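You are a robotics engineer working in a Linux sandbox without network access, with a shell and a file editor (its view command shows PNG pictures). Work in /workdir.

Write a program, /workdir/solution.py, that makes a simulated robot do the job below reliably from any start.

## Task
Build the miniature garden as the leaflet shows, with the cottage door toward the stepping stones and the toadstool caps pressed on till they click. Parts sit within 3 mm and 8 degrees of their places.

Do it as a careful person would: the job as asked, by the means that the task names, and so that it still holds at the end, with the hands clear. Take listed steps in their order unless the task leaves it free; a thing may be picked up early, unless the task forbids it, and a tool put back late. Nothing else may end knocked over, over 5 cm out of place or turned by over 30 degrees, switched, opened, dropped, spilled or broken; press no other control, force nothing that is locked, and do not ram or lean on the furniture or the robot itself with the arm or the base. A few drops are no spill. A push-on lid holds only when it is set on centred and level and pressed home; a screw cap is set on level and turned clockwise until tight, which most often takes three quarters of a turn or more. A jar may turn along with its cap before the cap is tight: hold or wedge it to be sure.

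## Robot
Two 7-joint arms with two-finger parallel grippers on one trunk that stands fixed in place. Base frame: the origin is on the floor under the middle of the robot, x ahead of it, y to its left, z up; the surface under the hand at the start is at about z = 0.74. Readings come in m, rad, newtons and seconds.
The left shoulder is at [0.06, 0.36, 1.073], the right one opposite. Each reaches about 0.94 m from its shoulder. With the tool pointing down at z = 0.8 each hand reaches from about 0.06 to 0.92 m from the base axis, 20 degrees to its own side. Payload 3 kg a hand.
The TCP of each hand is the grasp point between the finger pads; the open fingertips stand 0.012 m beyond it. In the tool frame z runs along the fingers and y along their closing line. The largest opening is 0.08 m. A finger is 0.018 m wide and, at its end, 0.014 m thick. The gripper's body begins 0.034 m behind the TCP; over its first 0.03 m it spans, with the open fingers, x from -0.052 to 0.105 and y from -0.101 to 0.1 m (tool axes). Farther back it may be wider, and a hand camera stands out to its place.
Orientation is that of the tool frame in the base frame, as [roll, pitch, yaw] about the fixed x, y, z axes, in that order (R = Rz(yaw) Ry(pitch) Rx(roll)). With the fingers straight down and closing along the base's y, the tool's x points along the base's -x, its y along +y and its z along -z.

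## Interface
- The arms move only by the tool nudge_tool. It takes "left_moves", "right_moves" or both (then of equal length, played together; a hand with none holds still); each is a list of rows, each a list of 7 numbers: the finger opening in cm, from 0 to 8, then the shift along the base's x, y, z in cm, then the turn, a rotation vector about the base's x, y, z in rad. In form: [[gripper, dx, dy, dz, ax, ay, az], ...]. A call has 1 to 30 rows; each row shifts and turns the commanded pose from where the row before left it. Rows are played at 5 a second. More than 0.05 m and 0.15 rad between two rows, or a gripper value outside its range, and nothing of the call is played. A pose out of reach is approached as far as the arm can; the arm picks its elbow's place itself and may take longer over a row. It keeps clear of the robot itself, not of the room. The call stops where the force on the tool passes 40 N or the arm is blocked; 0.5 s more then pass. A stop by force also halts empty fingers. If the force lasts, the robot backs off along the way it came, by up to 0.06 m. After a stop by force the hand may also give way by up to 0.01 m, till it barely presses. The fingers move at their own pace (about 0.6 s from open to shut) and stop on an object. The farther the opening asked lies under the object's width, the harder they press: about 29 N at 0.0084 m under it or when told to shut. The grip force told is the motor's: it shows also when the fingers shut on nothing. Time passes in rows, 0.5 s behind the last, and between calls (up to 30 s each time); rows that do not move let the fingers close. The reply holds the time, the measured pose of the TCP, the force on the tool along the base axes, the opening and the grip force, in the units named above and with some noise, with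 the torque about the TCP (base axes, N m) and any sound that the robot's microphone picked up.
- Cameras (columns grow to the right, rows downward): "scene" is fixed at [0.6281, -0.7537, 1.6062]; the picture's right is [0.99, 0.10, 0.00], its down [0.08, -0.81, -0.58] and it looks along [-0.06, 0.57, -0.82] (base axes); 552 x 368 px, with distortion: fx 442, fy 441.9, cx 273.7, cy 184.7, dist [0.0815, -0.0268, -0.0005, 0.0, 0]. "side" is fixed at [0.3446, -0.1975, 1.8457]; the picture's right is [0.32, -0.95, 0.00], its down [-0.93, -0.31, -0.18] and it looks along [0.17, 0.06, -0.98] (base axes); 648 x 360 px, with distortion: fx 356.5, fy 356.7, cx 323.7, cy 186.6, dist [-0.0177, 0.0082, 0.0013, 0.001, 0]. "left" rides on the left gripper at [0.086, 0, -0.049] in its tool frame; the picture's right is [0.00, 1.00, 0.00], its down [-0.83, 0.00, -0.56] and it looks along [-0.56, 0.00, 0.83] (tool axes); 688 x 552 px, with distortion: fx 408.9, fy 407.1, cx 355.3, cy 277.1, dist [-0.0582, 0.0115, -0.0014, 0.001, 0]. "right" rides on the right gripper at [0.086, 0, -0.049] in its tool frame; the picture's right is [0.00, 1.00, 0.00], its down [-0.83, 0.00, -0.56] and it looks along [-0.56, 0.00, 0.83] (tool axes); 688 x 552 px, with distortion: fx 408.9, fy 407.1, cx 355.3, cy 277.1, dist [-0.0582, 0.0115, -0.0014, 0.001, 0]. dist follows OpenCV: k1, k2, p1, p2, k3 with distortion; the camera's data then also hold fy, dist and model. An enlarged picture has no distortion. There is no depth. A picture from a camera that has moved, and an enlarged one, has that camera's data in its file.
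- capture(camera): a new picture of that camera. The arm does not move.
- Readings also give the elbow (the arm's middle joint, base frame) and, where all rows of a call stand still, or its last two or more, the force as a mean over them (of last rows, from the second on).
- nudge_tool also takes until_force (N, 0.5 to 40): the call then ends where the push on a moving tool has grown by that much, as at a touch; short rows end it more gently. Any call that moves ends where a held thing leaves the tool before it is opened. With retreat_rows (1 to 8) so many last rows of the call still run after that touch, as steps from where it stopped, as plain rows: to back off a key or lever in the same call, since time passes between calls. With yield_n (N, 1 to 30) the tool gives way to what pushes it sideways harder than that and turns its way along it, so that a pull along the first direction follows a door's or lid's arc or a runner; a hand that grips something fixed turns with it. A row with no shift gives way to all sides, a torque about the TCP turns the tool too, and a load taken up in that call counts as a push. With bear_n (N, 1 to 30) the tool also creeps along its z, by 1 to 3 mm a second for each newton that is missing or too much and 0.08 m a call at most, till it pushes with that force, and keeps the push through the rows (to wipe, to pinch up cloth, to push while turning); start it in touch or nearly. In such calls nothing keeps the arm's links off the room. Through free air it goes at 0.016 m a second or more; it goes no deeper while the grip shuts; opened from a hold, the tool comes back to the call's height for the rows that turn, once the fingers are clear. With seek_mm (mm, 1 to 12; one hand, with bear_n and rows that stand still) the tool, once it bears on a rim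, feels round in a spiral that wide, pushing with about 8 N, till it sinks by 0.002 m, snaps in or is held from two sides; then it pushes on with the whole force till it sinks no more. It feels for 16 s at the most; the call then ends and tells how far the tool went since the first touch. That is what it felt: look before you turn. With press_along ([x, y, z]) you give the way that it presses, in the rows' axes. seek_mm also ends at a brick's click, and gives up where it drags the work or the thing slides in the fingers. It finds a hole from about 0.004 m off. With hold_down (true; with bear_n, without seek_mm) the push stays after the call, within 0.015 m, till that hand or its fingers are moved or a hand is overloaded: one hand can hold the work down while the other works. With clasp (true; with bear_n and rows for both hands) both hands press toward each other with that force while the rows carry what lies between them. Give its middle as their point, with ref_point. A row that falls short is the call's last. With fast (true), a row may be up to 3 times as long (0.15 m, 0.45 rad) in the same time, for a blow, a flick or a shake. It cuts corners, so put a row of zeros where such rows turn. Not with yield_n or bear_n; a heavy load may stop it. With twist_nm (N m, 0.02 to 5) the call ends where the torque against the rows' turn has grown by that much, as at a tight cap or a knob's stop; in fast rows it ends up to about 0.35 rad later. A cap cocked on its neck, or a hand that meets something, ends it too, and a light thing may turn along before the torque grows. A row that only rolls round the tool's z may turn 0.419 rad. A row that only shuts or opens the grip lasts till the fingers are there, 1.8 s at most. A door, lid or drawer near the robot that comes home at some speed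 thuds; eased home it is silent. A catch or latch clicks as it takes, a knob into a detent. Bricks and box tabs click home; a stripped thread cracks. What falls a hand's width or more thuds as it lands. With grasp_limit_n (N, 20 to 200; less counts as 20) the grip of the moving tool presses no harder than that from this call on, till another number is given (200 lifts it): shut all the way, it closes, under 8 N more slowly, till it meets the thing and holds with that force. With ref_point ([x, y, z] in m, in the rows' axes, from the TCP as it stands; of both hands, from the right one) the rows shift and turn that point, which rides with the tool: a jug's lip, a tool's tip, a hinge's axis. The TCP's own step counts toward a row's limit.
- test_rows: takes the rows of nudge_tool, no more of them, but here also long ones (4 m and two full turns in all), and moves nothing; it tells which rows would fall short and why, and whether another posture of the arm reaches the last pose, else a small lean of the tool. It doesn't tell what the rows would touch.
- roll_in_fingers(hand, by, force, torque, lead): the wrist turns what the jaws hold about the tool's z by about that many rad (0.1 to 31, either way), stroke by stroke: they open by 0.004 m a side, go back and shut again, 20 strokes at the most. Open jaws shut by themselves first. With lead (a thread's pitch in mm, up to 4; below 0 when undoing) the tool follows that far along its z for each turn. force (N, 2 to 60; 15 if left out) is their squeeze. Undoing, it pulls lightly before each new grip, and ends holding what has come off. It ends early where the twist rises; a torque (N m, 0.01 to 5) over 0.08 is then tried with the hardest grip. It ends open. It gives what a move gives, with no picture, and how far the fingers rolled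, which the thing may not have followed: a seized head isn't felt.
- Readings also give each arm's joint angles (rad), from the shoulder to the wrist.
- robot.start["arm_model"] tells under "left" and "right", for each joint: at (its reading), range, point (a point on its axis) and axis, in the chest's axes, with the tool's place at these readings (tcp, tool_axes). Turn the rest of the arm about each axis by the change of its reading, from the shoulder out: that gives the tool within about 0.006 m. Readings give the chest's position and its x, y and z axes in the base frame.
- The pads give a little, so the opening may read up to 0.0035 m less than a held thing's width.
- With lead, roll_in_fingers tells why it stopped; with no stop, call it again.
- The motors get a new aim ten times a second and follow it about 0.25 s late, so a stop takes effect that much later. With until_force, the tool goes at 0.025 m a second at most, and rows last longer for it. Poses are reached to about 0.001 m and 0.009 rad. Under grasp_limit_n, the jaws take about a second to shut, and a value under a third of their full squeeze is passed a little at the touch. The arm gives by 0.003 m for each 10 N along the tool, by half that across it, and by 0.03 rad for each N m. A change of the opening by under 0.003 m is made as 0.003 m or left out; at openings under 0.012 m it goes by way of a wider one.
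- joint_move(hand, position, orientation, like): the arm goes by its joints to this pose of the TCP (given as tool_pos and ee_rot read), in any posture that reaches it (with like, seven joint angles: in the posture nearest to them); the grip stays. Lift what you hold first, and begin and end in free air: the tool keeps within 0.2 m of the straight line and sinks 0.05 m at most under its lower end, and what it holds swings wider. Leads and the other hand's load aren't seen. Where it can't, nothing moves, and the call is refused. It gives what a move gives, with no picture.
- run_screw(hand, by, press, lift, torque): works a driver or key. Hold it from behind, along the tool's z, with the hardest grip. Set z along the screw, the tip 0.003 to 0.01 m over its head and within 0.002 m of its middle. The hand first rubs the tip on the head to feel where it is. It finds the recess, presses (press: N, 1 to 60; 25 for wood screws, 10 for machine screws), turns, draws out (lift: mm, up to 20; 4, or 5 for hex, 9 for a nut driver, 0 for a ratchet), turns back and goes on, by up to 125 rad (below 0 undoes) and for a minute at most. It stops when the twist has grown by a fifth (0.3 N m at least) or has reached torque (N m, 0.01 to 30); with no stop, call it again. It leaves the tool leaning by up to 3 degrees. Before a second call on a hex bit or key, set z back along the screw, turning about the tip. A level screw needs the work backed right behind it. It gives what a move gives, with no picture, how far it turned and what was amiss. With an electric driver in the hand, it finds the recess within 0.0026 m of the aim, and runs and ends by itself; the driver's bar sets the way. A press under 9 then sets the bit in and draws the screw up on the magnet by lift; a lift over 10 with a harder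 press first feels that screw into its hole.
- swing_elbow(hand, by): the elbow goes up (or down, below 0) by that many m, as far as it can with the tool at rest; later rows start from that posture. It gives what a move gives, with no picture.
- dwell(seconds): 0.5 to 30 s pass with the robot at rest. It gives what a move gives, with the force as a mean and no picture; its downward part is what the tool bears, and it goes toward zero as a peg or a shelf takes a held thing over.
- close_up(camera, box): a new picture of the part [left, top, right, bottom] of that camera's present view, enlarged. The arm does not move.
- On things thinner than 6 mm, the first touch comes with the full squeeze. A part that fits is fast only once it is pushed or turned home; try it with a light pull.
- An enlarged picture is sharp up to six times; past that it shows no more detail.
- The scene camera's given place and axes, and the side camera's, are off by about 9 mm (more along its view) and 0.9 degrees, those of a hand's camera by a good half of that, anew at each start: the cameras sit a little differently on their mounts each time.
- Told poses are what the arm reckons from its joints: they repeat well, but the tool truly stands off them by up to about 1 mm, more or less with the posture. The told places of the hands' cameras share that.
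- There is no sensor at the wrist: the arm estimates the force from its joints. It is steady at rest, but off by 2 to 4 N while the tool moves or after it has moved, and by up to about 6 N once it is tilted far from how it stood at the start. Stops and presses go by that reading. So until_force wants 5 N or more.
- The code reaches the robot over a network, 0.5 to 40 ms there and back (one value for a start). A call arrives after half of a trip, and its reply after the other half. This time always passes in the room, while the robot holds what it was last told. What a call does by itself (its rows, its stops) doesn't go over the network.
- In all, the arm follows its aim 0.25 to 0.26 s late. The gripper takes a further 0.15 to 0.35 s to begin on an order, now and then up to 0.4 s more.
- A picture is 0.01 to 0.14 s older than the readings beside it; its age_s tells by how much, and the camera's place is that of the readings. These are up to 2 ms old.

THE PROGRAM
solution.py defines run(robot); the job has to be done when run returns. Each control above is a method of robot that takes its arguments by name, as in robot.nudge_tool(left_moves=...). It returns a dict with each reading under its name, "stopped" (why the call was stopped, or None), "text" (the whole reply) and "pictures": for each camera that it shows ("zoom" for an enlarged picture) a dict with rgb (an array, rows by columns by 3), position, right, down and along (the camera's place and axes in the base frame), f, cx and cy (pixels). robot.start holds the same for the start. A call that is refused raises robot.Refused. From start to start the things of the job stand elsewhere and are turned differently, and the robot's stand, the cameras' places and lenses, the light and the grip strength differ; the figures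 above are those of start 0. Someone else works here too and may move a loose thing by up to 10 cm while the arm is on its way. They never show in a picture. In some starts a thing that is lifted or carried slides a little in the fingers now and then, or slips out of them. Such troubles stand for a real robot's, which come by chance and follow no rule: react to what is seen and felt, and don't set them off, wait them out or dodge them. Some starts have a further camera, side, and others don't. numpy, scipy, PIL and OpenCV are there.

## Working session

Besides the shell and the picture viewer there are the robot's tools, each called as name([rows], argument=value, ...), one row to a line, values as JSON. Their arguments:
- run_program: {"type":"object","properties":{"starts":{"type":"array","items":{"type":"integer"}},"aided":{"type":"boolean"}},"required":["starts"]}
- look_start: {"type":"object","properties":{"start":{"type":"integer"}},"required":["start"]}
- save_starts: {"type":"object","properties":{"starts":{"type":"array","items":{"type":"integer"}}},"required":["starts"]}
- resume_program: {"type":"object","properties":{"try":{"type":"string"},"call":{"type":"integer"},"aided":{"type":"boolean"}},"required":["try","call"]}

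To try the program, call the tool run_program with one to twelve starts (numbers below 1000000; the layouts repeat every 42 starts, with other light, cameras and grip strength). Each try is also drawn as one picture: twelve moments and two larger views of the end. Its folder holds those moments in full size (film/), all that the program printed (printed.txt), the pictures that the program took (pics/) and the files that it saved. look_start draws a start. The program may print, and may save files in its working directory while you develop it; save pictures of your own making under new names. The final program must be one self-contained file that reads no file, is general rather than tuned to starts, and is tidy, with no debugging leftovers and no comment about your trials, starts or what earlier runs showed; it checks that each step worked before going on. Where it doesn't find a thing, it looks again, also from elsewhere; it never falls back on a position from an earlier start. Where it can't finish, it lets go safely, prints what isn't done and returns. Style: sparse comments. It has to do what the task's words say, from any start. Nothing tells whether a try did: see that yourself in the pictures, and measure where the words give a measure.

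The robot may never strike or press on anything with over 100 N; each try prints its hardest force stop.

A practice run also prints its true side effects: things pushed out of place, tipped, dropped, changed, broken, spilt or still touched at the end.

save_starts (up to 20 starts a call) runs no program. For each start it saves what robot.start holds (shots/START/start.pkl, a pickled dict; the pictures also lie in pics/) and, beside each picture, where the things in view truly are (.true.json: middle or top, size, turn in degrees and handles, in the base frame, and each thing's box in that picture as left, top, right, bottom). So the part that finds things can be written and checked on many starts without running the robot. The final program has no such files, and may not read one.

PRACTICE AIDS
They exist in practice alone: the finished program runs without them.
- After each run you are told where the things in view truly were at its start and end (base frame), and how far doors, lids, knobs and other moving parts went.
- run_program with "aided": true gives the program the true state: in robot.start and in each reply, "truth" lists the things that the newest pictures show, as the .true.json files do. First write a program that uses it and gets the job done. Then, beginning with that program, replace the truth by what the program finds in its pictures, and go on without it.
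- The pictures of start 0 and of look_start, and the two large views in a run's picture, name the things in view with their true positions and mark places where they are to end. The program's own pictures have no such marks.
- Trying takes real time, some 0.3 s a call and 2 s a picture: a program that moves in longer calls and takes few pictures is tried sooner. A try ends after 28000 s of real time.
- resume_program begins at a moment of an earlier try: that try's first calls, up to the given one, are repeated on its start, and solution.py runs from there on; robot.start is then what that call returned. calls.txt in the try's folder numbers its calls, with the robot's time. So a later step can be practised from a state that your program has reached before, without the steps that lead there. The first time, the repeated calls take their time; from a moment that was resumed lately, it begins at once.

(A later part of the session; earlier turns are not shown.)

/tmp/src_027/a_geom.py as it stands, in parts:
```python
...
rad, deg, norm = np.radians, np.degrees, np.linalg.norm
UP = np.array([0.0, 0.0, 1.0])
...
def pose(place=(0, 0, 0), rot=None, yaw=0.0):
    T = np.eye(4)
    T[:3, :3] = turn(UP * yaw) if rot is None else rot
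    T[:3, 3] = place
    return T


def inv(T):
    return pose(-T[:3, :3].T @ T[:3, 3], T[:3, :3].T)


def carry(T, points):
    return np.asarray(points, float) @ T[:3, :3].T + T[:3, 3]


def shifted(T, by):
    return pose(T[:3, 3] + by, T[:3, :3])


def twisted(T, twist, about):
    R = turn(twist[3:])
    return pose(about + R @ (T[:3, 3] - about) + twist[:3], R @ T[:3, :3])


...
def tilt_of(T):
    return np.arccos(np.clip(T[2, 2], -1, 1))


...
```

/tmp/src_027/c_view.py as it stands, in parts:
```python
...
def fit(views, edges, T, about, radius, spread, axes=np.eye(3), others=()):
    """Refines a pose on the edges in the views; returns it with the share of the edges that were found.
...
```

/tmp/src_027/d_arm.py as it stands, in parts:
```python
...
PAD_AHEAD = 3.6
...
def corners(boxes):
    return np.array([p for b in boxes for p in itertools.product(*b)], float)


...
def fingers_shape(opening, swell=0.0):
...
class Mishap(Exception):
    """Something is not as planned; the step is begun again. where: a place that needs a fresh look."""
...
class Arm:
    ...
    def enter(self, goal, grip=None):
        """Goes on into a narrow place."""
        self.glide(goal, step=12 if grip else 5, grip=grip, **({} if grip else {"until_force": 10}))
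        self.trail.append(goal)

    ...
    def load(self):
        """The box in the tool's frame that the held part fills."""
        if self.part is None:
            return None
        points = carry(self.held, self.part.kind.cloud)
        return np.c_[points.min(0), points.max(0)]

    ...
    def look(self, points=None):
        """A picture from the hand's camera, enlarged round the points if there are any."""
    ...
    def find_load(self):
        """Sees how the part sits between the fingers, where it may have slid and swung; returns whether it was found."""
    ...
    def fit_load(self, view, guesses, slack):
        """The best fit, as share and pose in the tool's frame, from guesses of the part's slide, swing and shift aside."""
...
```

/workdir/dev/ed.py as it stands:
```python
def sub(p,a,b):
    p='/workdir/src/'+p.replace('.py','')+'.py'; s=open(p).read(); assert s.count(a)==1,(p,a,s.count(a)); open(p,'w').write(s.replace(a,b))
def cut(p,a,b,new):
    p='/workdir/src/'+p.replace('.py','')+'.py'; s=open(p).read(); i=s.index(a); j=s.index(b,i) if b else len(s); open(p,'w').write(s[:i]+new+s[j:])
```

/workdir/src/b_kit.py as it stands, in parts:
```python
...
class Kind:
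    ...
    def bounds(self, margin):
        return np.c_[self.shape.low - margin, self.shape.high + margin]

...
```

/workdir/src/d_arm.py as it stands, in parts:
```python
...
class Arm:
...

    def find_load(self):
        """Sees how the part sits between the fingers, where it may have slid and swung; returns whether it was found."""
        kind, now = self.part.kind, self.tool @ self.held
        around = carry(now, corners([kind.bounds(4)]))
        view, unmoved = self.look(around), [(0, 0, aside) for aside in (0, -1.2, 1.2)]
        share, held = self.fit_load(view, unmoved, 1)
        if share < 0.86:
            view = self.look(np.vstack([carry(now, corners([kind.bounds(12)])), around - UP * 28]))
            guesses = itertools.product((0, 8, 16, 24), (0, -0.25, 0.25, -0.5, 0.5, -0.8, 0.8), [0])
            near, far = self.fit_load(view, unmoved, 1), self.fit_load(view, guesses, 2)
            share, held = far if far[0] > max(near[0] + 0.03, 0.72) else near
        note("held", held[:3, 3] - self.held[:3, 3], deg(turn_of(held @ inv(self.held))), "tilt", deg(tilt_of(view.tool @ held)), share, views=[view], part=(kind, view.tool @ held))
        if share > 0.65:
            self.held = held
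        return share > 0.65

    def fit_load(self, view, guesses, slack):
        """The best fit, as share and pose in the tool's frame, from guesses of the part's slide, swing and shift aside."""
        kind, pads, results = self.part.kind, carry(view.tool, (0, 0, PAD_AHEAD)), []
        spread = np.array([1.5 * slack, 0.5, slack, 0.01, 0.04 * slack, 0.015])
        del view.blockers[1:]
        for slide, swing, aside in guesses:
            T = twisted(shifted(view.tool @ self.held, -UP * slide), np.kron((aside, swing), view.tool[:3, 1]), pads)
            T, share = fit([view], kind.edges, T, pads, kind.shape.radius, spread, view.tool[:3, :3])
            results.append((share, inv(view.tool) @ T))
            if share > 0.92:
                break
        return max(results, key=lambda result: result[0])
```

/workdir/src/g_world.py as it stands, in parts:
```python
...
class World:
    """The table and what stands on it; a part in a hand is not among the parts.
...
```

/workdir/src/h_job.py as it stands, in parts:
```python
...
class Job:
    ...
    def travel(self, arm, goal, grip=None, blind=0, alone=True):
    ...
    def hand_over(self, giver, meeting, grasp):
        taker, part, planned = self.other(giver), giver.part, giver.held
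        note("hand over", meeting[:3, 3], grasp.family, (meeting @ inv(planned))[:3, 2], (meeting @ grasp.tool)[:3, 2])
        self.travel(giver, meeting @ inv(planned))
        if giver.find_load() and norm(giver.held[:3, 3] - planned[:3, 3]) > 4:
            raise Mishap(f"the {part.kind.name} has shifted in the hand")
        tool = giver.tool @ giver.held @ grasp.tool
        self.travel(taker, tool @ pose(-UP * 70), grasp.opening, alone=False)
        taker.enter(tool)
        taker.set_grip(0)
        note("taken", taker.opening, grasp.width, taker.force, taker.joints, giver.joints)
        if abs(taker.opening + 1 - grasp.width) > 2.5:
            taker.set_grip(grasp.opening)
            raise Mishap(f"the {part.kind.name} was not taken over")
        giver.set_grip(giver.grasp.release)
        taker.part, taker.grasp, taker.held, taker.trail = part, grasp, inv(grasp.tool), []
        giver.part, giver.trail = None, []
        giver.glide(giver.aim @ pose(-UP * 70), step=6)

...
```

View /workdir/runs/031_start36/dbg_362_held.jpg

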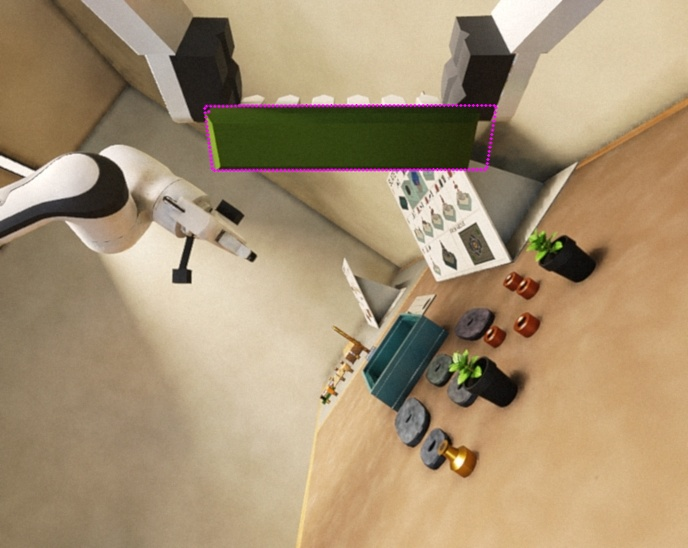

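```bash
cd /workdir; cat > /tmp/ho.py <<'EOF'
import pickle, numpy as np
from scipy.spatial.transform import Rotation
np.set_printoptions(precision=2, suppress=True, linewidth=200)
start, log = pickle.load(open('runs/031_start36/log.pkl','rb'))
for n in (340, 345, 348, 357, 362, 370,374, 382, 413, 415, 417, 419, 427):
    name,k,r = log[n-1]
    th = r.get('truth'); th = th['things'] if isinstance(th, dict) else th
    R = Rotation.from_euler('xyz', r['right_ee_rot']).as_matrix(); p = np.array(r['right_tool_pos'])*1000
    for t in th:
        if 'fence' in t['name'] and t['tilt']>20:
            c = np.array(t['centre'])*1000
            print(n, name, c, t['yaw'], t['tilt'], 'centre in tool', R.T@(c-p), 'tool y', R[:,1], 'x', R[:,0], 'z', R[:,2])
print(t)
EOF
python3 /tmp/ho.py
```

```text
Traceback (most recent call last):
  File "/tmp/ho.py", line 8, in <module>
    R = Rotation.from_euler('xyz', r['right_ee_rot']).as_matrix(); p = np.array(r['right_tool_pos'])*1000
                                   ~^^^^^^^^^^^^^^^^
KeyError: 'right_ee_rot'
```

```bash
cd /workdir; ls dev; cat dev/x_drop.py dev/x_only.py dev/build.py; cat src/c_view.py
```

```text
ba0.py
build.py
cal0.pkl
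calls.py
ed.py
errs.py
feas.py
lib0.py
lint.py
meas.py
mk_sv.py
mounts.pkl
old_job.py
parts0.py
pinches.py
rec.py
replay.py
shim.py
short.py
stat.py
stat2.py
stat3.py
sv.py
t1.py
t_body.py
t_c15.py
t_c18.py
t_cal.py
t_col.py
t_det.py
t_det2.py
t_det3.py
t_f8.py
t_false.py
t_far.py
t_far2.py
t_far3.py
t_far4.py
t_far5.py
t_far6.py
t_far7.py
t_hard.py
t_hard2.py
t_hard3.py
t_hard4.py
t_hue.py
t_lens.py
t_lie.py
t_load.py
t_m15.py
t_new.py
t_out.py
t_pass.py
t_pass2.py
t_pass3.py
t_plan.py
t_probe.py
t_probe2.py
t_r14.py
t_route.py
t_seat.py
t_seat2.py
t_seat3.py
t_seatmc.py
t_slips.py
t_stem.py
t_tilt.py
t_ver.py
t_weak.py
util.py
x_draw.py
x_drop.py
x_only.py
x_pinch.py
x_probe.py
x_survey.py

# forced drops, to exercise the recovery
_play, _dropped, _drng = Arm.play, set(), [None]


def _dropping(self, poses, grip=None, **options):
    if _drng[0] is None:
        _drng[0] = np.random.default_rng(int(abs(self.robot.start["pictures"]["scene"]["position"][0]) * 1e4) + SEED)
    if self.part is not None and len(poses) > 8 and not options and not self.trail and _STEP[0] not in _dropped:
        _dropped.add(_STEP[0])
        if _drng[0].random() < (0.9 if self.part.kind in (CAP, FENCE, ROOF) else 0.3):
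            k = int(_drng[0].integers(0, len(poses) - 5))
            _play(self, poses[:k]) if k else None
            z = self.tool[2, 3]
            here = self.aim
            tipped = shifted(here, UP * 35) @ pose(rot=turn((0, _drng[0].uniform(0.7, 1.2), 0)))
            if _drng[0].random() < PTIP and k > 2 and (np.array(_JOB[0].world.room().judge(self.chain, self.chain.between(here, tipped, 20, 0.2), 60, self.load())).min(1) > (12, 12, 0.1)).all():
                self.line(tipped)
                _play(self, [self.aim] * 4, min(self.opening + 30, 80))
            else:
                _play(self, poses[k:k + 4], min(self.opening + 14, 80))
            _play(self, [self.aim] * 5, 0)
            th = self.robot.capture(camera="scene")["truth"]
            th = th["things"] if isinstance(th, dict) else th
            note("DROP", self.part.kind.name, self.tool[:3, 3], z, [(np.array(t["centre"]) * 1000, t["tilt"]) for t in th if t["name"] == self.part.kind.name])
            return "the held thing left the tool"
    return _play(self, poses, grip, **options)


Arm.play = _dropping
_STEP, _carry = [0], Job.deliver


def _carry_out(self, arm, step):
    _STEP[0], _JOB[0] = step, self
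    return _carry(self, arm, step)


Job.deliver = _carry_out
SEED, PDROP, PTIP, _JOB = 1, 0.5, 0.7, [None]

def _assemble(self):
    self.survey()
Job.assemble = _assemble
import sys,glob,re,ast
src=''.join(open(f).read() for f in sorted(glob.glob('/workdir/src/*.py')))
if 'final' in sys.argv:
    lines=src.split('\n'); drop=set()
    for n in ast.walk(ast.parse(src)):
        if isinstance(n,ast.Expr) and isinstance(n.value,ast.Call) and getattr(n.value.func,'id','')=='note': drop|=set(range(n.lineno-1,n.end_lineno))
    src='\n'.join(l for i,l in enumerate(lines) if i not in drop)
else:
    src+=open('/workdir/dev/shim.py').read()
    for f in sys.argv[1:]: src+=open(f).read()
compile(src,'solution.py','exec')
open('/workdir/solution.py','w').write(src); print(len(src.split('\n')),'lines')


# ---------------------------------------------------------------- pictures

class View:
    """A picture without distortion, with the pose of its camera."""

    def __init__(self, picture, mount=np.eye(4), offset=0):
        self.rgb, self.f = np.ascontiguousarray(picture["rgb"]), float(picture["f"])
        self.centre = np.array([picture["cx"], picture["cy"]], float)
        self.size = np.array(self.rgb.shape[1::-1])
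        self.valid = np.ones(self.rgb.shape[:2], bool)
        if picture.get("dist") is not None:
            lens = [np.array([[self.f, 0, self.centre[0]], [0, fy, self.centre[1]], [0, 0, 1]])
                    for fy in (picture.get("fy", self.f), self.f)]
            u, v = cv2.initUndistortRectifyMap(lens[0], np.array(picture["dist"], float), None, lens[1],
                                               tuple(map(int, self.size)), cv2.CV_32FC1)
            self.rgb = cv2.remap(self.rgb, u, v, cv2.INTER_CUBIC, borderMode=cv2.BORDER_REPLICATE)
            self.valid = (u > 0) & (v > 0) & (u < self.size[0] - 1) & (v < self.size[1] - 1)
        axes = np.array([picture["right"], picture["down"], picture["along"]], float).T
        self.told = pose(np.array(picture["position"]) * 1000 + offset, Rotation.from_matrix(axes).as_matrix())
        self.T = self.told @ mount
        self.blockers = []

    @property
    def eye(self):
        return self.T[:3, 3]

    def project(self, points):
        p = carry(inv(self.T), points)
        return p[..., :2] / np.maximum(p[..., 2:], 1.0) * self.f + self.centre

    def rays(self, pixels):
        p = (np.asarray(pixels, float) - self.centre) / self.f
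        return unit(np.concatenate([p, np.ones_like(p[..., :1])], -1) @ self.T[:3, :3].T)

    def on_level(self, pixels, z):
        d = self.rays(pixels)
        return self.eye + d * (z - self.eye[2]) / np.minimum(d[..., 2:], -1e-3)

    def inside(self, pixels, margin=2):
        return ((pixels > margin) & (pixels < self.size - 1 - margin)).all(-1)

    def sample(self, image, pixels, border=cv2.BORDER_REPLICATE):
        q = pixels.astype(np.float32)
        return cv2.remap(image, q[..., 0], q[..., 1], cv2.INTER_LINEAR, borderMode=border)

    def pixels(self):
        return np.stack(np.meshgrid(*map(np.arange, self.size)), -1)

    def covered(self, things, grow):
        """A mask of the pixels that show the things, grown by so many pixels."""
        rays = self.rays(self.pixels()[1::3, 1::3])
        mask = np.zeros(rays.shape[:2], np.uint8)
        for shape, T in things:
            depth = shape.cast(carry(inv(T), self.eye), rays.reshape(-1, 3) @ T[:3, :3])[0]
            mask |= np.isfinite(depth).reshape(mask.shape)
        mask = cv2.resize(mask, tuple(map(int, self.size)), interpolation=cv2.INTER_NEAREST)
        return cv2.dilate(mask, np.ones((2 * grow + 1,) * 2)) > 0

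    def unhidden(self, points, others=()):
        rays, far = unit(points - self.eye), norm(points - self.eye, axis=1)
        seen = np.ones(len(points), bool)
        for shape, T in [*self.blockers, *others]:
            seen &= shape.cast(carry(inv(T), self.eye), rays @ T[:3, :3])[0] > far - 0.5
        return seen


def along_edges(a, b, spacing):
    """Evenly spread points on the segments a-b: their segments and fractions."""
    length = norm(b - a, axis=1)
    total = np.cumsum(length)
    at = np.arange(spacing / 2, total[-1], spacing)
    k = np.searchsorted(total, at)
    return k, 1 - (total[k] - at) / length[k]


def outline(shape, eye, spacing):
    """Points and tangents of the edges of a shape that show from the eye."""
    front = shape.sides[..., :3] @ eye + shape.sides[..., 3] > 0
    sharp = (shape.sides[:, 0, :3] * shape.sides[:, 1, :3]).sum(1) < 0.75
    ends = shape.ends[(front[:, 0] != front[:, 1]) | (front.all(1) & sharp)]
    k, part = along_edges(shape.points[ends[:, 0]], shape.points[ends[:, 1]], spacing)
    a, b = shape.points[ends[k, 0]], shape.points[ends[k, 1]]
    points, tangents = a + (b - a) * part[:, None], unit(b - a)
    across = np.cross(unit(points - eye), tangents)
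    far = norm(points - eye, axis=1)
    (d0, s0, n0), (d1, s1, n1) = [shape.cast(eye, unit(points + e * unit(across) - eye)) for e in (0.1, -0.1)]
    d0, d1 = np.minimum(d0 - far, 1e3), np.minimum(d1 - far, 1e3)
    differ = (shape.materials[s0] != shape.materials[s1]) | ((n0 * n1).sum(1) < 0.75) | (abs(d0 - d1) > 5)
    keep = differ & (abs(np.minimum(d0, d1)) < 5) & (norm(across, axis=1) > 0.3)
    return points[keep], tangents[keep], None


def lawn_edges(filled=()):
    """The edges of the lawn, running with the grass on their left, as a function like outline."""
    def rectangle(x, y, a, b):
        return np.array([(-a, -b, 0), (-a, b, 0), (a, b, 0), (a, -b, 0)]) / 2 + (x, y, LAWN)

    loops = [rectangle(0, 0, 260, 170)[::-1]]
    loops += [ring(8.5, LAWN)[::-1] + (*hole, 0) for hole in HOLES if hole not in filled]
    loops += [rectangle(*slot) for slot in SLOTS if slot[:2] not in filled]
    a, b = np.vstack(loops), np.vstack([np.roll(loop, -1, 0) for loop in loops])
    k, part = along_edges(a, b, 2.0)
    points, tangents = a[k] + (b - a)[k] * part[:, None], unit(b - a)[k]
    return lambda eye: (points, tangents, np.array([-0.2, -1, 0]))


class Edges:
    """How strongly a picture changes across the edges of a model, at a range of offsets from them."""
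    STEPS = 20

    def __init__(self, view, T, edges, reach, others=()):
        local, tangents, colour = edges(carry(inv(T), view.eye))
        points, tangents = carry(T, local), tangents @ T[:3, :3].T
        pixels = view.project(points)
        way = unit(view.project(points + 0.1 * tangents) - pixels)
        self.scale = view.f / np.median(carry(inv(view.T), points)[:, 2])
        self.step = max(reach * self.scale / self.STEPS, 0.35)
        self.offsets = np.arange(-self.STEPS, self.STEPS + 1) * self.step
        keep = view.inside(pixels, 3) & view.unhidden(points, others)
        self.view, self.local, self.pixels, way = view, local[keep], pixels[keep], way[keep]
        self.normals = np.c_[-way[:, 1], way[:, 0]]
        self.strength, self.grain = np.zeros((len(way), len(self.offsets))), 1.0
        if not keep.any():
            return
        image = cv2.GaussianBlur(view.rgb.astype(np.float32), (0, 0), max(0.6, 0.7 * self.step))
        grid = self.pixels[:, None] + self.offsets[:, None] * self.normals[:, None]
        slide = max(1.0, 0.3 * self.scale) * way[:, None]
        profile = sum(view.sample(image, grid + s * slide) for s in (-1, 0, 1)) / 3
        change = np.gradient(profile, axis=1) * max(1.0, 1.0 / self.step)
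        change *= 120 / (40 + profile.mean((1, 2), keepdims=True))
        self.strength = norm(change, axis=2) if colour is None else np.maximum(change @ colour, 0)
        self.grain = max(np.percentile(norm(change, axis=2), 30), 1.0)

    def trust(self, strength):
        return 1 - 1 / (1 + (strength / (3 * self.grain)) ** 2)

    def matches(self, reach):
        """For each point the offset of the best edge within reach, and its weight."""
        s, reach = self.strength, max(reach * self.scale, 1.5)
        peak = np.zeros_like(s)
        peak[:, 1:-1] = s[:, 1:-1] * ((s[:, 1:-1] >= s[:, :-2]) & (s[:, 1:-1] > s[:, 2:]))
        k = (np.sqrt(peak) * np.exp(-(self.offsets / reach) ** 2) * (abs(self.offsets) <= reach)).argmax(1)
        rows, k = np.arange(len(s)), np.clip(k, 1, s.shape[1] - 2)
        a, b, c = s[rows, k - 1], s[rows, k], s[rows, k + 1]
        offset = self.offsets[k] + self.step * np.clip(0.5 * (a - c) / np.minimum(a - 2 * b + c, -1e-6), -0.5, 0.5)
        weight = self.trust(peak[rows, k]) * (abs(offset) <= reach)
        return offset, weight

    def jacobian(self, T, about):
        """Pixels across each edge per unit of twist of the model."""
        points = carry(T, self.local)
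        p = carry(inv(self.view.T), points)
        g = np.c_[self.normals, -(self.normals * p[:, :2]).sum(1) / p[:, 2]] * self.view.f / p[:, 2:]
        g = g @ self.view.T[:3, :3].T
        return np.c_[g, np.cross(points - about, g)]


def robust_step(J, miss, weight, soft, stiffness, strain):
    """The least-squares step that pays little heed to outliers, held back by springs that are already strained."""
    step = np.zeros(J.shape[1])
    for _ in range(5):
        w = weight / soft ** 2 / (1 + ((miss - J @ step) / soft) ** 2) / 8
        step = np.linalg.solve(J.T @ (J * w[:, None]) + np.diag(stiffness), J.T @ (w * miss) - stiffness * strain)
    return step


def fit(views, edges, T, about, radius, spread, axes=np.eye(3), others=()):
    """Refines a pose on the edges in the views; returns it with the share of the edges that were found.

    spread: how far off it may be, along and about the given axes through the point about.
    """
    if not views:
        return T, 0
    basis = np.kron(np.eye(2), axes) * spread
    size = np.multiply(spread, [1, 1, 1, radius, radius, radius])

    def scan(u, span):
        now, grid = twisted(T, basis @ u, about), np.zeros((11 ** 3, 6))
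        grid[:, np.argsort(-size)[:3]] = list(itertools.product(np.linspace(-span, span, 11), repeat=3))
        score, count = np.zeros(len(grid)), 1
        for view in views:
            found = Edges(view, now, edges, 1.4 * span * size.max(), others)
            some = np.arange(0, len(found.local), len(found.local) // 250 + 1)
            at = np.rint(grid @ (found.jacobian(now, about)[some] @ basis).T / found.step).astype(int) + Edges.STEPS
            wide = maximum_filter1d(found.trust(found.strength[some]), 3)
            wide[:, [0, -1]] = 0
            score, count = score + wide[np.arange(len(some)), np.clip(at, 0, 2 * Edges.STEPS)].sum(1), count + len(some)
        return u + grid[np.argsort(0.005 * ((grid + u) ** 2).sum(1) - score / count)]

    def polish(u):
        for reach in (1.2, 0.8, 0.5):
            now = twisted(T, basis @ u, about)
            found = [Edges(view, now, edges, reach * 1.2, others) for view in views]
            miss, weight = np.hstack([f.matches(reach) for f in found])
            scale = np.concatenate([np.full(len(f.local), f.scale) for f in found])
            J = np.vstack([f.jacobian(now, about) for f in found]) @ basis
            step = robust_step(J, miss, weight, np.maximum(0.4, scale * reach / 4), np.ones(6), u)
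            u = u + step
        near = abs(miss - J @ step) < np.maximum(0.9, 0.3 * scale)
        return (weight * near).sum() / (len(miss) + 5) - 0.004 * u @ u, (np.sqrt(weight) * near).sum() / (len(miss) + 5), u

    guesses, ranked = [np.zeros(6)], scan(np.zeros(6), 2.5)
    for _ in range(2):
        guesses.append(scan(ranked[0], 0.8)[0] if size.max() > 1.5 else ranked[0])
        ranked = ranked[norm(ranked - ranked[0], axis=1) > 1.6]
    _, share, u = max(map(polish, guesses), key=lambda result: result[0])
    return twisted(T, basis @ u, about), share


def calibrate(views, seen, base, mount):
    """Finds how a hand's camera sits on its mount, together with the base's pose, from views of the empty base.

    seen: where the base appears to be in each view.
    """
    edges, moved = lawn_edges(), np.zeros(10)
    stiffness = 1 / np.array([50, 50, 10, 1, 5, 5, 12, 0.012, 0.012, 0.012]) ** 2
    found = [Edges(view, T, edges, 2.4, [(SHRUBS, T)]) for view, T in zip(views, seen)]
    for reach, soft in ((2, 10), (2, 3), (2, 1.5), (2, 1), (1.2, 0.6), (0.8, 0.4), (0.8, 0.4)):
        if soft <= 1:
            found = [Edges(view, base, edges, 1.2 * reach, [(SHRUBS, base)]) for view in views]
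        rows = []
        for view, f in zip(views, found):
            miss, weight = f.matches(reach)
            miss += ((f.pixels - view.project(carry(base, f.local))) * f.normals).sum(1)
            camera = -f.jacobian(base, view.eye) @ np.kron(np.eye(2), view.T[:3, :3])
            rows.append(np.c_[f.jacobian(base, base[:3, 3])[:, [0, 1, 2, 5]], camera, miss, weight])
        rows = np.vstack(rows)
        step = robust_step(rows[:, :10], rows[:, 10], rows[:, 11], soft, stiffness, moved)
        moved += step
        base = twisted(base, np.r_[step[:3], 0, 0, step[3]], base[:3, 3])
        mount = mount @ pose(step[4:7], turn(step[7:]))
        for view in views:
            view.T = view.told @ mount
    return base, mount, np.average(abs(rows[:, 10] - rows[:, :10] @ step) < 0.8, weights=rows[:, 11] + 0.1)
```

```bash
cd /workdir; cat src/g_world.py; grep -l "hand over" runs/*/notes.txt | tr '\n' ' '; grep -h "taken" runs/0[12][0-9]*/notes.txt runs/03*/notes.txt | cut -c1-40 | awk '{print $3,$4}' | sort -k2 -n | tr '\n' ';'
```

```text
# ---------------------------------------------------------------- what is known of the table

class Part:
    """A part and its pose; step: its place in the leaflet once it sits in the garden; sure: its front is known."""

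    def __init__(self, kind, T):
        self.kind, self.T, self.step, self.sure = kind, T, None, kind is not COTTAGE

    def middle(self):
        return carry(self.T, self.kind.shape.middle)

    def around(self, margin):
        return carry(self.T, corners([self.kind.bounds(margin)]))


class World:
    """The table and what stands on it; a part in a hand is not among the parts.

    due: the steps that make up the garden; refuted: parts that were believed to be there, but did not show from close by.
    """

    def __init__(self):
        self.table, self.wall, self.base, self.leaflets = 740.0, np.inf, None, []
        self.mat, self.clutter, self.parts, self.refuted = None, [], [], []
        self.due = [step for step, (kind, _, _) in enumerate(STEPS) if kind is not TOADSTOOL]
        self.surveyed, self.rng = False, np.random.default_rng(0)

    def built(self, step):
        return next((p for p in self.parts if p.step == step), None)

    def undone(self):
        """The open steps; that of a cap stays open till the cap has clicked."""
        return [step for step in self.due if not self.built(step) or STEPS[step][0] is CAP]

    def join(self, step):
        """Makes one part of the cap of this step and its stem, and returns it."""
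        stem = self.built(STEPS[step][2])
        self.parts.remove(self.built(step))
        self.due = [s for s in self.due if s not in (step, stem.step)] + [step + 2]
        stem.kind, stem.step = TOADSTOOL, step + 2
        return stem

    def topmost(self):
        """The built parts that carry no other."""
        built = sorted((p for p in self.parts if p.step is not None), key=lambda p: p.step)
        return list({STEPS[p.step][1][:2]: p for p in built}.values())

    def loose(self, kind=None):
        return [p for p in self.parts if p.step is None and kind in (None, p.kind)]

    def room(self, without=(), blind=0, leeway=0, extra=()):
        """The room for a hand; blind: the height over the table up to which unknown things may reach."""
        clouds = [carry(p.T, p.kind.cloud) for p in self.parts if p not in without]
        clouds += [*self.clutter, *extra, *(carry(T, LEAFLET_CLOUD) for T in self.leaflets)]
        return Room(self.table + blind, self.wall, np.eye(4) if self.base is None else self.base, clouds, leeway)

    def scenery(self):
        return [(shape, T) for T in self.leaflets for shape in (BOARD, STAND)]

    def hiding(self, without=None):
        shapes = [(p.kind.shape, p.T) for p in self.parts if p is not without]
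        return shapes + self.scenery() + [(SLAB, self.base), (SHRUBS, self.base)]

    def over_base(self, points, margin):
        return (abs(carry(inv(self.base), points)[..., :2]) < SLAB.high[:2] + margin).all(-1)

    def hue_share(self, part, views, T):
        return hue_share(views, part.kind, T, self.hiding(part))

    def refit(self, part, views, spread):
        """Corrects a part's pose if enough of its edges show; returns their share, lessened where its colour is wrong."""
        about = part.middle() if part.step is None else part.T[:3, 3]
        T, share = fit(views, part.kind.edges, part.T, about, part.kind.shape.radius, spread, others=self.hiding(part))
        share *= min(0.5 + 1.25 * self.hue_share(part, views, T), 1)
        note("refit", part.kind.name, T[:3, 3], T[:3, 3] - part.T[:3, 3], deg(turn_of(T @ inv(part.T))), share, views=views, part=(part.kind, T))
        if share > 0.45:
            part.T = T
        return share

    def fit_base(self, views, spread, about, guess):
        built = [p for p in self.parts if p.step is not None]
        edges = lawn_edges([STEPS[p.step][1][:2] for p in built])
        riders = [(p.kind.shape, guess @ inv(self.base) @ p.T) for p in built]
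        T, share = fit(views, edges, guess, about, 130, spread, others=[*riders, (SHRUBS, guess)])
        note("base", carry(T @ inv(self.base), about) - about, deg(wrap(yaw_of(T) - yaw_of(self.base))), share, views=views, edges=(edges, T))
        return T if share > 0.33 else None

    def refit_base(self, views, spread, about, guess=None):
        """Corrects the base's pose, with all that sits on it; returns whether it was found."""
        T = self.fit_base(views, spread, about, self.base if guess is None else guess)
        if T is not None:
            self.move_base(T)
        return T is not None

    def move_base(self, T):
        for part in self.parts:
            if part.step is not None:
                part.T = T @ inv(self.base) @ part.T
        self.base = T

    def align(self, views, about):
        """Corrects the pose of views taken from one place, so that the base in the first lies just where it is known to be."""
        T = self.fit_base(views[:1], (0.7, 0.7, 0.7, 1e-4, 1e-4, 0.003), about, self.base)
        for view in views if T is not None else ():
            view.T = self.base @ inv(T) @ view.T

    def seat(self, step):
        """Where the part of a step belongs: on the base, or on the part that carries it."""
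        _, seat, on = STEPS[step]
        if on is None:
            return self.base @ pose(seat)
        support = self.built(on)
        yaw = yaw_of(support.T if support.kind.keyed else self.base)
        return pose(carry(support.T, np.subtract(seat, STEPS[on][1])), yaw=yaw)

    def in_place(self, part):
        kind, seat, _ = STEPS[part.step]
        off = inv(self.base @ pose(seat)) @ part.T
        askew = abs(wrap(yaw_of(off), kind.period)) if kind.keyed else 0
        return norm(off[:2, 3]) < 2.8 and abs(off[2, 3]) < 2.8 and max(tilt_of(off), askew) < rad(7)

    def study(self, views):
        """Surveys of the views in which the leaflets and the garden count as background."""
        behind = self.scenery() + [(p.kind.shape, p.T) for p in self.parts if p.step is not None]
        surveys = [Survey(v, self.table, Ground.holds(self.mat, v.on_level(v.pixels(), self.table)) & ~v.covered(behind, 2))
                   for v in views]
        for s in surveys:
            lawn = s.view.covered([(SLAB, self.base), (SHRUBS, self.base)], 3)
            s.odd[lawn] *= np.clip(1 - 3 * match(s.colour[lawn], *COLOURS["lawn"]), 0, 1)
        return surveys

    def take_stock(self, surveys, wanted, fallen, least=1.0):
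        """Forgets loose parts that have gone from where they were, and looks for those that are wanted."""
        for part in self.loose():
            near = best_views(surveys, part.middle(), 3)
            if len(near) > 1 and likeness(near, part.kind, part.T, Ground.shifts(4, 2)).max() < 0.42:
                note("gone", part.kind.name, part.T[:3, 3])
                self.parts.remove(part)
        for s in surveys:
            s.odd[s.view.covered([(p.kind.shape, p.T) for p in self.loose()], 1)] = 0
        for kind in (TOADSTOOL, CAP, ROOF, TIER, TOP, BRIDGE, TRUNK, FENCE, COTTAGE, LAMP, STEM, CHIMNEY):
            missing, doubtful = wanted.count(kind) - sum(p.kind is kind for p in self.parts), []
            for score, T in self.sightings(surveys, kind, fallen) if missing > 0 else ():
                note("sighting", kind.name, T[:3, 3], deg(yaw_of(T)), deg(tilt_of(T)), score)
                doubtful.append((score, T))
                if score > (1.4 if fallen else 1.25):
                    missing -= self.admit(kind, T)
                if not missing:
                    break
            if fallen and missing > 0:
                leaning = [loosen(surveys, kind, T, self.rng) for _, T in sorted(doubtful, key=lambda found: -found[0])[:4]]
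                doubtful += [(score - 0.15, T) for score, T in leaning]
            for score, T in sorted(doubtful, key=lambda found: -found[0]):
                if missing > 0 and score > (least if len(surveys) > 4 or not self.was_refuted(Part(kind, T)) else 1.25):
                    note("doubtful", kind.name, T[:3, 3], deg(tilt_of(T)), score)
                    missing -= self.admit(kind, T)

    def was_refuted(self, part):
        return sum(p.kind is part.kind and norm(p.middle() - part.middle()) < 20 for p in self.refuted)

    def sightings(self, surveys, kind, fallen):
        upright, on_base = [np.eye(4)], self.over_base(Ground.level(0), 0)
        ways = [(upright + kind.rests(), 0, self.mat & ~on_base), (upright + kind.rests(), LAWN, on_base)]
        for rests, height, allowed in ways if fallen else [(upright, 0, self.mat & ~on_base)]:
            for part in self.parts:
                allowed = allowed & (norm(Ground.XY - part.middle()[:2], axis=2) > 0.8 * part.kind.span)
            floor = self.table + height
            for xy in spots(surveys, kind, floor + np.mean([carry(T, kind.shape.middle)[2] for T in rests]), allowed):
                score, T = examine(surveys, kind, rests, np.r_[xy, floor])
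                if score > 0.7 and self.vacant(Part(kind, T)):
                    yield score, T

    def vacant(self, part):
        return all(norm(p.middle() - part.middle()) > 0.5 * (p.kind.span + part.kind.span) for p in self.parts)

    def admit(self, kind, T):
        """Adds a part unless another one fills its place."""
        part = Part(kind, T)
        free = self.vacant(part)
        if free:
            self.parts.append(part)
            self.clutter = [c for c in self.clutter if norm(c[:, :2] - part.middle()[:2], axis=1).mean() > kind.span + 15]
        return free

    def map_clutter(self, surveys):
        for s in surveys:
            s.known &= ~s.view.covered(self.hiding(), 4)
        inner = binary_erosion(self.mat, iterations=5)
        self.clutter = find_clutter(surveys, self.table, inner & ~self.over_base(Ground.level(0), 5))

    def clearings(self, kind, room):
        """Free places on the table where a part may be set down, those in easy reach of both arms first."""
        places = Ground.level(self.table)[::10, ::10][binary_erosion(self.mat, iterations=20)[::10, ::10]]
        free = np.minimum(cKDTree(room.cloud[:, :2]).query(places[:, :2])[0] - kind.span, 70)
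        cost = norm(places[:, :2] - (520, 0), axis=1) - 5 * free
        usable = (free > 20) & ~self.over_base(places, kind.span + 20)
        return places[usable][np.argsort(cost[usable])]
runs/015_start13/notes.txt runs/015_start14/notes.txt runs/015_start17/notes.txt runs/015_start2/notes.txt runs/016_start54/notes.txt runs/021_start84/notes.txt runs/030_start35/notes.txt runs/031_start36/notes.txt the picket;the picket;the picket;the picket;the picket;10.9 4;11.0 4;11.0 4;11.2 4;11.4 4;3.1 4;3.4 4;3.4 4;3.6 4;3.6 4;3.7 4;36.2 38;
```

```bash
cd /workdir/dev; cp -r ../src /tmp/src_031; python3 - <<'EOF'
from ed import sub
sub('d_arm','''    def find_load(self):
        """Sees how the part sits between the fingers, where it may have slid and swung; returns whether it was found."""
        kind, now = self.part.kind, self.tool @ self.held
        around = carry(now, corners([kind.bounds(4)]))
        view, unmoved = self.look(around), [(0, 0, aside) for aside in (0, -1.2, 1.2)]
        share, held = self.fit_load(view, unmoved, 1)
        if share < 0.86:
            view = self.look(np.vstack''','''    def find_load(self, viewer=None):
        """Sees how the part sits between the fingers, where it may have slid and swung; returns whether it was found.

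        viewer: the arm whose camera is to look, if not this one.
        """
        kind, now, viewer = self.part.kind, self.tool @ self.held, viewer or self
        around = carry(now, corners([kind.bounds(4)]))
        view, unmoved = viewer.look(around), [(0, 0, aside) for aside in (0, -1.2, 1.2)]
        share, held = self.fit_load(view, unmoved, 1)
        if share < 0.86:
            view = viewer.look(np.vstack''')
sub('d_arm','deg(tilt_of(view.tool @ held)), share, views=[view], part=(kind, view.tool @ held))','deg(tilt_of(self.tool @ held)), share, viewer.side, views=[view], part=(kind, self.tool @ held))')
sub('d_arm','''        kind, pads, results = self.part.kind, carry(view.tool, (0, 0, PAD_AHEAD)), []
''','''        kind, tool, pads, results = self.part.kind, self.tool, carry(self.tool, (0, 0, PAD_AHEAD)), []
''')
sub('d_arm','''        del view.blockers[1:]
''','''        view.blockers = [(fingers_shape(self.opening, 1.0), tool)]
''')
sub('d_arm','''            T = twisted(shifted(view.tool @ self.held, -UP * slide), np.kron((aside, swing), view.tool[:3, 1]), pads)
            T, share = fit([view], kind.edges, T, pads, kind.shape.radius, spread, view.tool[:3, :3])
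            results.append((share, inv(view.tool) @ T))
''','''            T = twisted(shifted(tool @ self.held, -UP * slide), np.kron((aside, swing), tool[:3, 1]), pads)
            T, share = fit([view], kind.edges, T, pads, kind.shape.radius, spread, tool[:3, :3])
            results.append((share, inv(tool) @ T))
''')
sub('h_job','''        if giver.find_load() and norm(giver.held[:3, 3] - planned[:3, 3]) > 4:
            raise Mishap(f"the {part.kind.name} has shifted in the hand")
        tool = giver.tool @ giver.held @ grasp.tool
        self.travel(taker, tool @ pose(-UP * 70), grasp.opening, alone=False)
        taker.enter(tool)
''','''        self.travel(taker, meeting @ grasp.tool @ pose(-UP * 70), grasp.opening, alone=False)
        if (giver.find_load(taker) or giver.find_load()) and norm(giver.held[:3, 3] - planned[:3, 3]) > 4:
            raise Mishap(f"the {part.kind.name} has shifted in the hand")
        tool = giver.tool @ giver.held @ grasp.tool
        taker.enter(tool @ pose(-UP * 40))
        taker.enter(tool)
''')
EOF
grep -n "view.tool\|\.tool, view" ../src/*.py; cat > x_fence.py <<'EOF'

_init = World.__init__
def _only(self):
    _init(self)
    self.due = [8, 9]
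World.__init__ = _only
PTIP = 1.0
EOF
cd ..; python3 dev/build.py dev/x_drop.py dev/x_fence.py
```

```text
../src/d_arm.py:284:        view.tool, view.tint = self.tool, self.tint
../src/d_arm.py:285:        view.blockers = [(fingers_shape(max(self.opening, 0), 1.0 if self.mount[:3, 3].any() else 5.0), view.tool)]
../src/d_arm.py:287:            view.blockers.append((self.part.kind.shape, view.tool @ self.held))
2363 lines
```

```bash
cd /workdir/dev; python3 - <<'EOF'
from ed import sub
sub('d_arm','''        view.tool, view.tint = self.tool, self.tint
        view.blockers = [(fingers_shape(max(self.opening, 0), 1.0 if self.mount[:3, 3].any() else 5.0), view.tool)]
        if self.part is not None:
            view.blockers.append((self.part.kind.shape, view.tool @ self.held))
''','''        view.tint = self.tint
        view.blockers = [(fingers_shape(max(self.opening, 0), 1.0 if self.mount[:3, 3].any() else 5.0), self.tool)]
        if self.part is not None:
            view.blockers.append((self.part.kind.shape, self.tool @ self.held))
''')
EOF
cd ..; grep -n "\.tool" src/f_find.py src/g_world.py src/c_view.py; python3 dev/build.py dev/x_drop.py dev/x_fence.py
```

```text
2363 lines
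```

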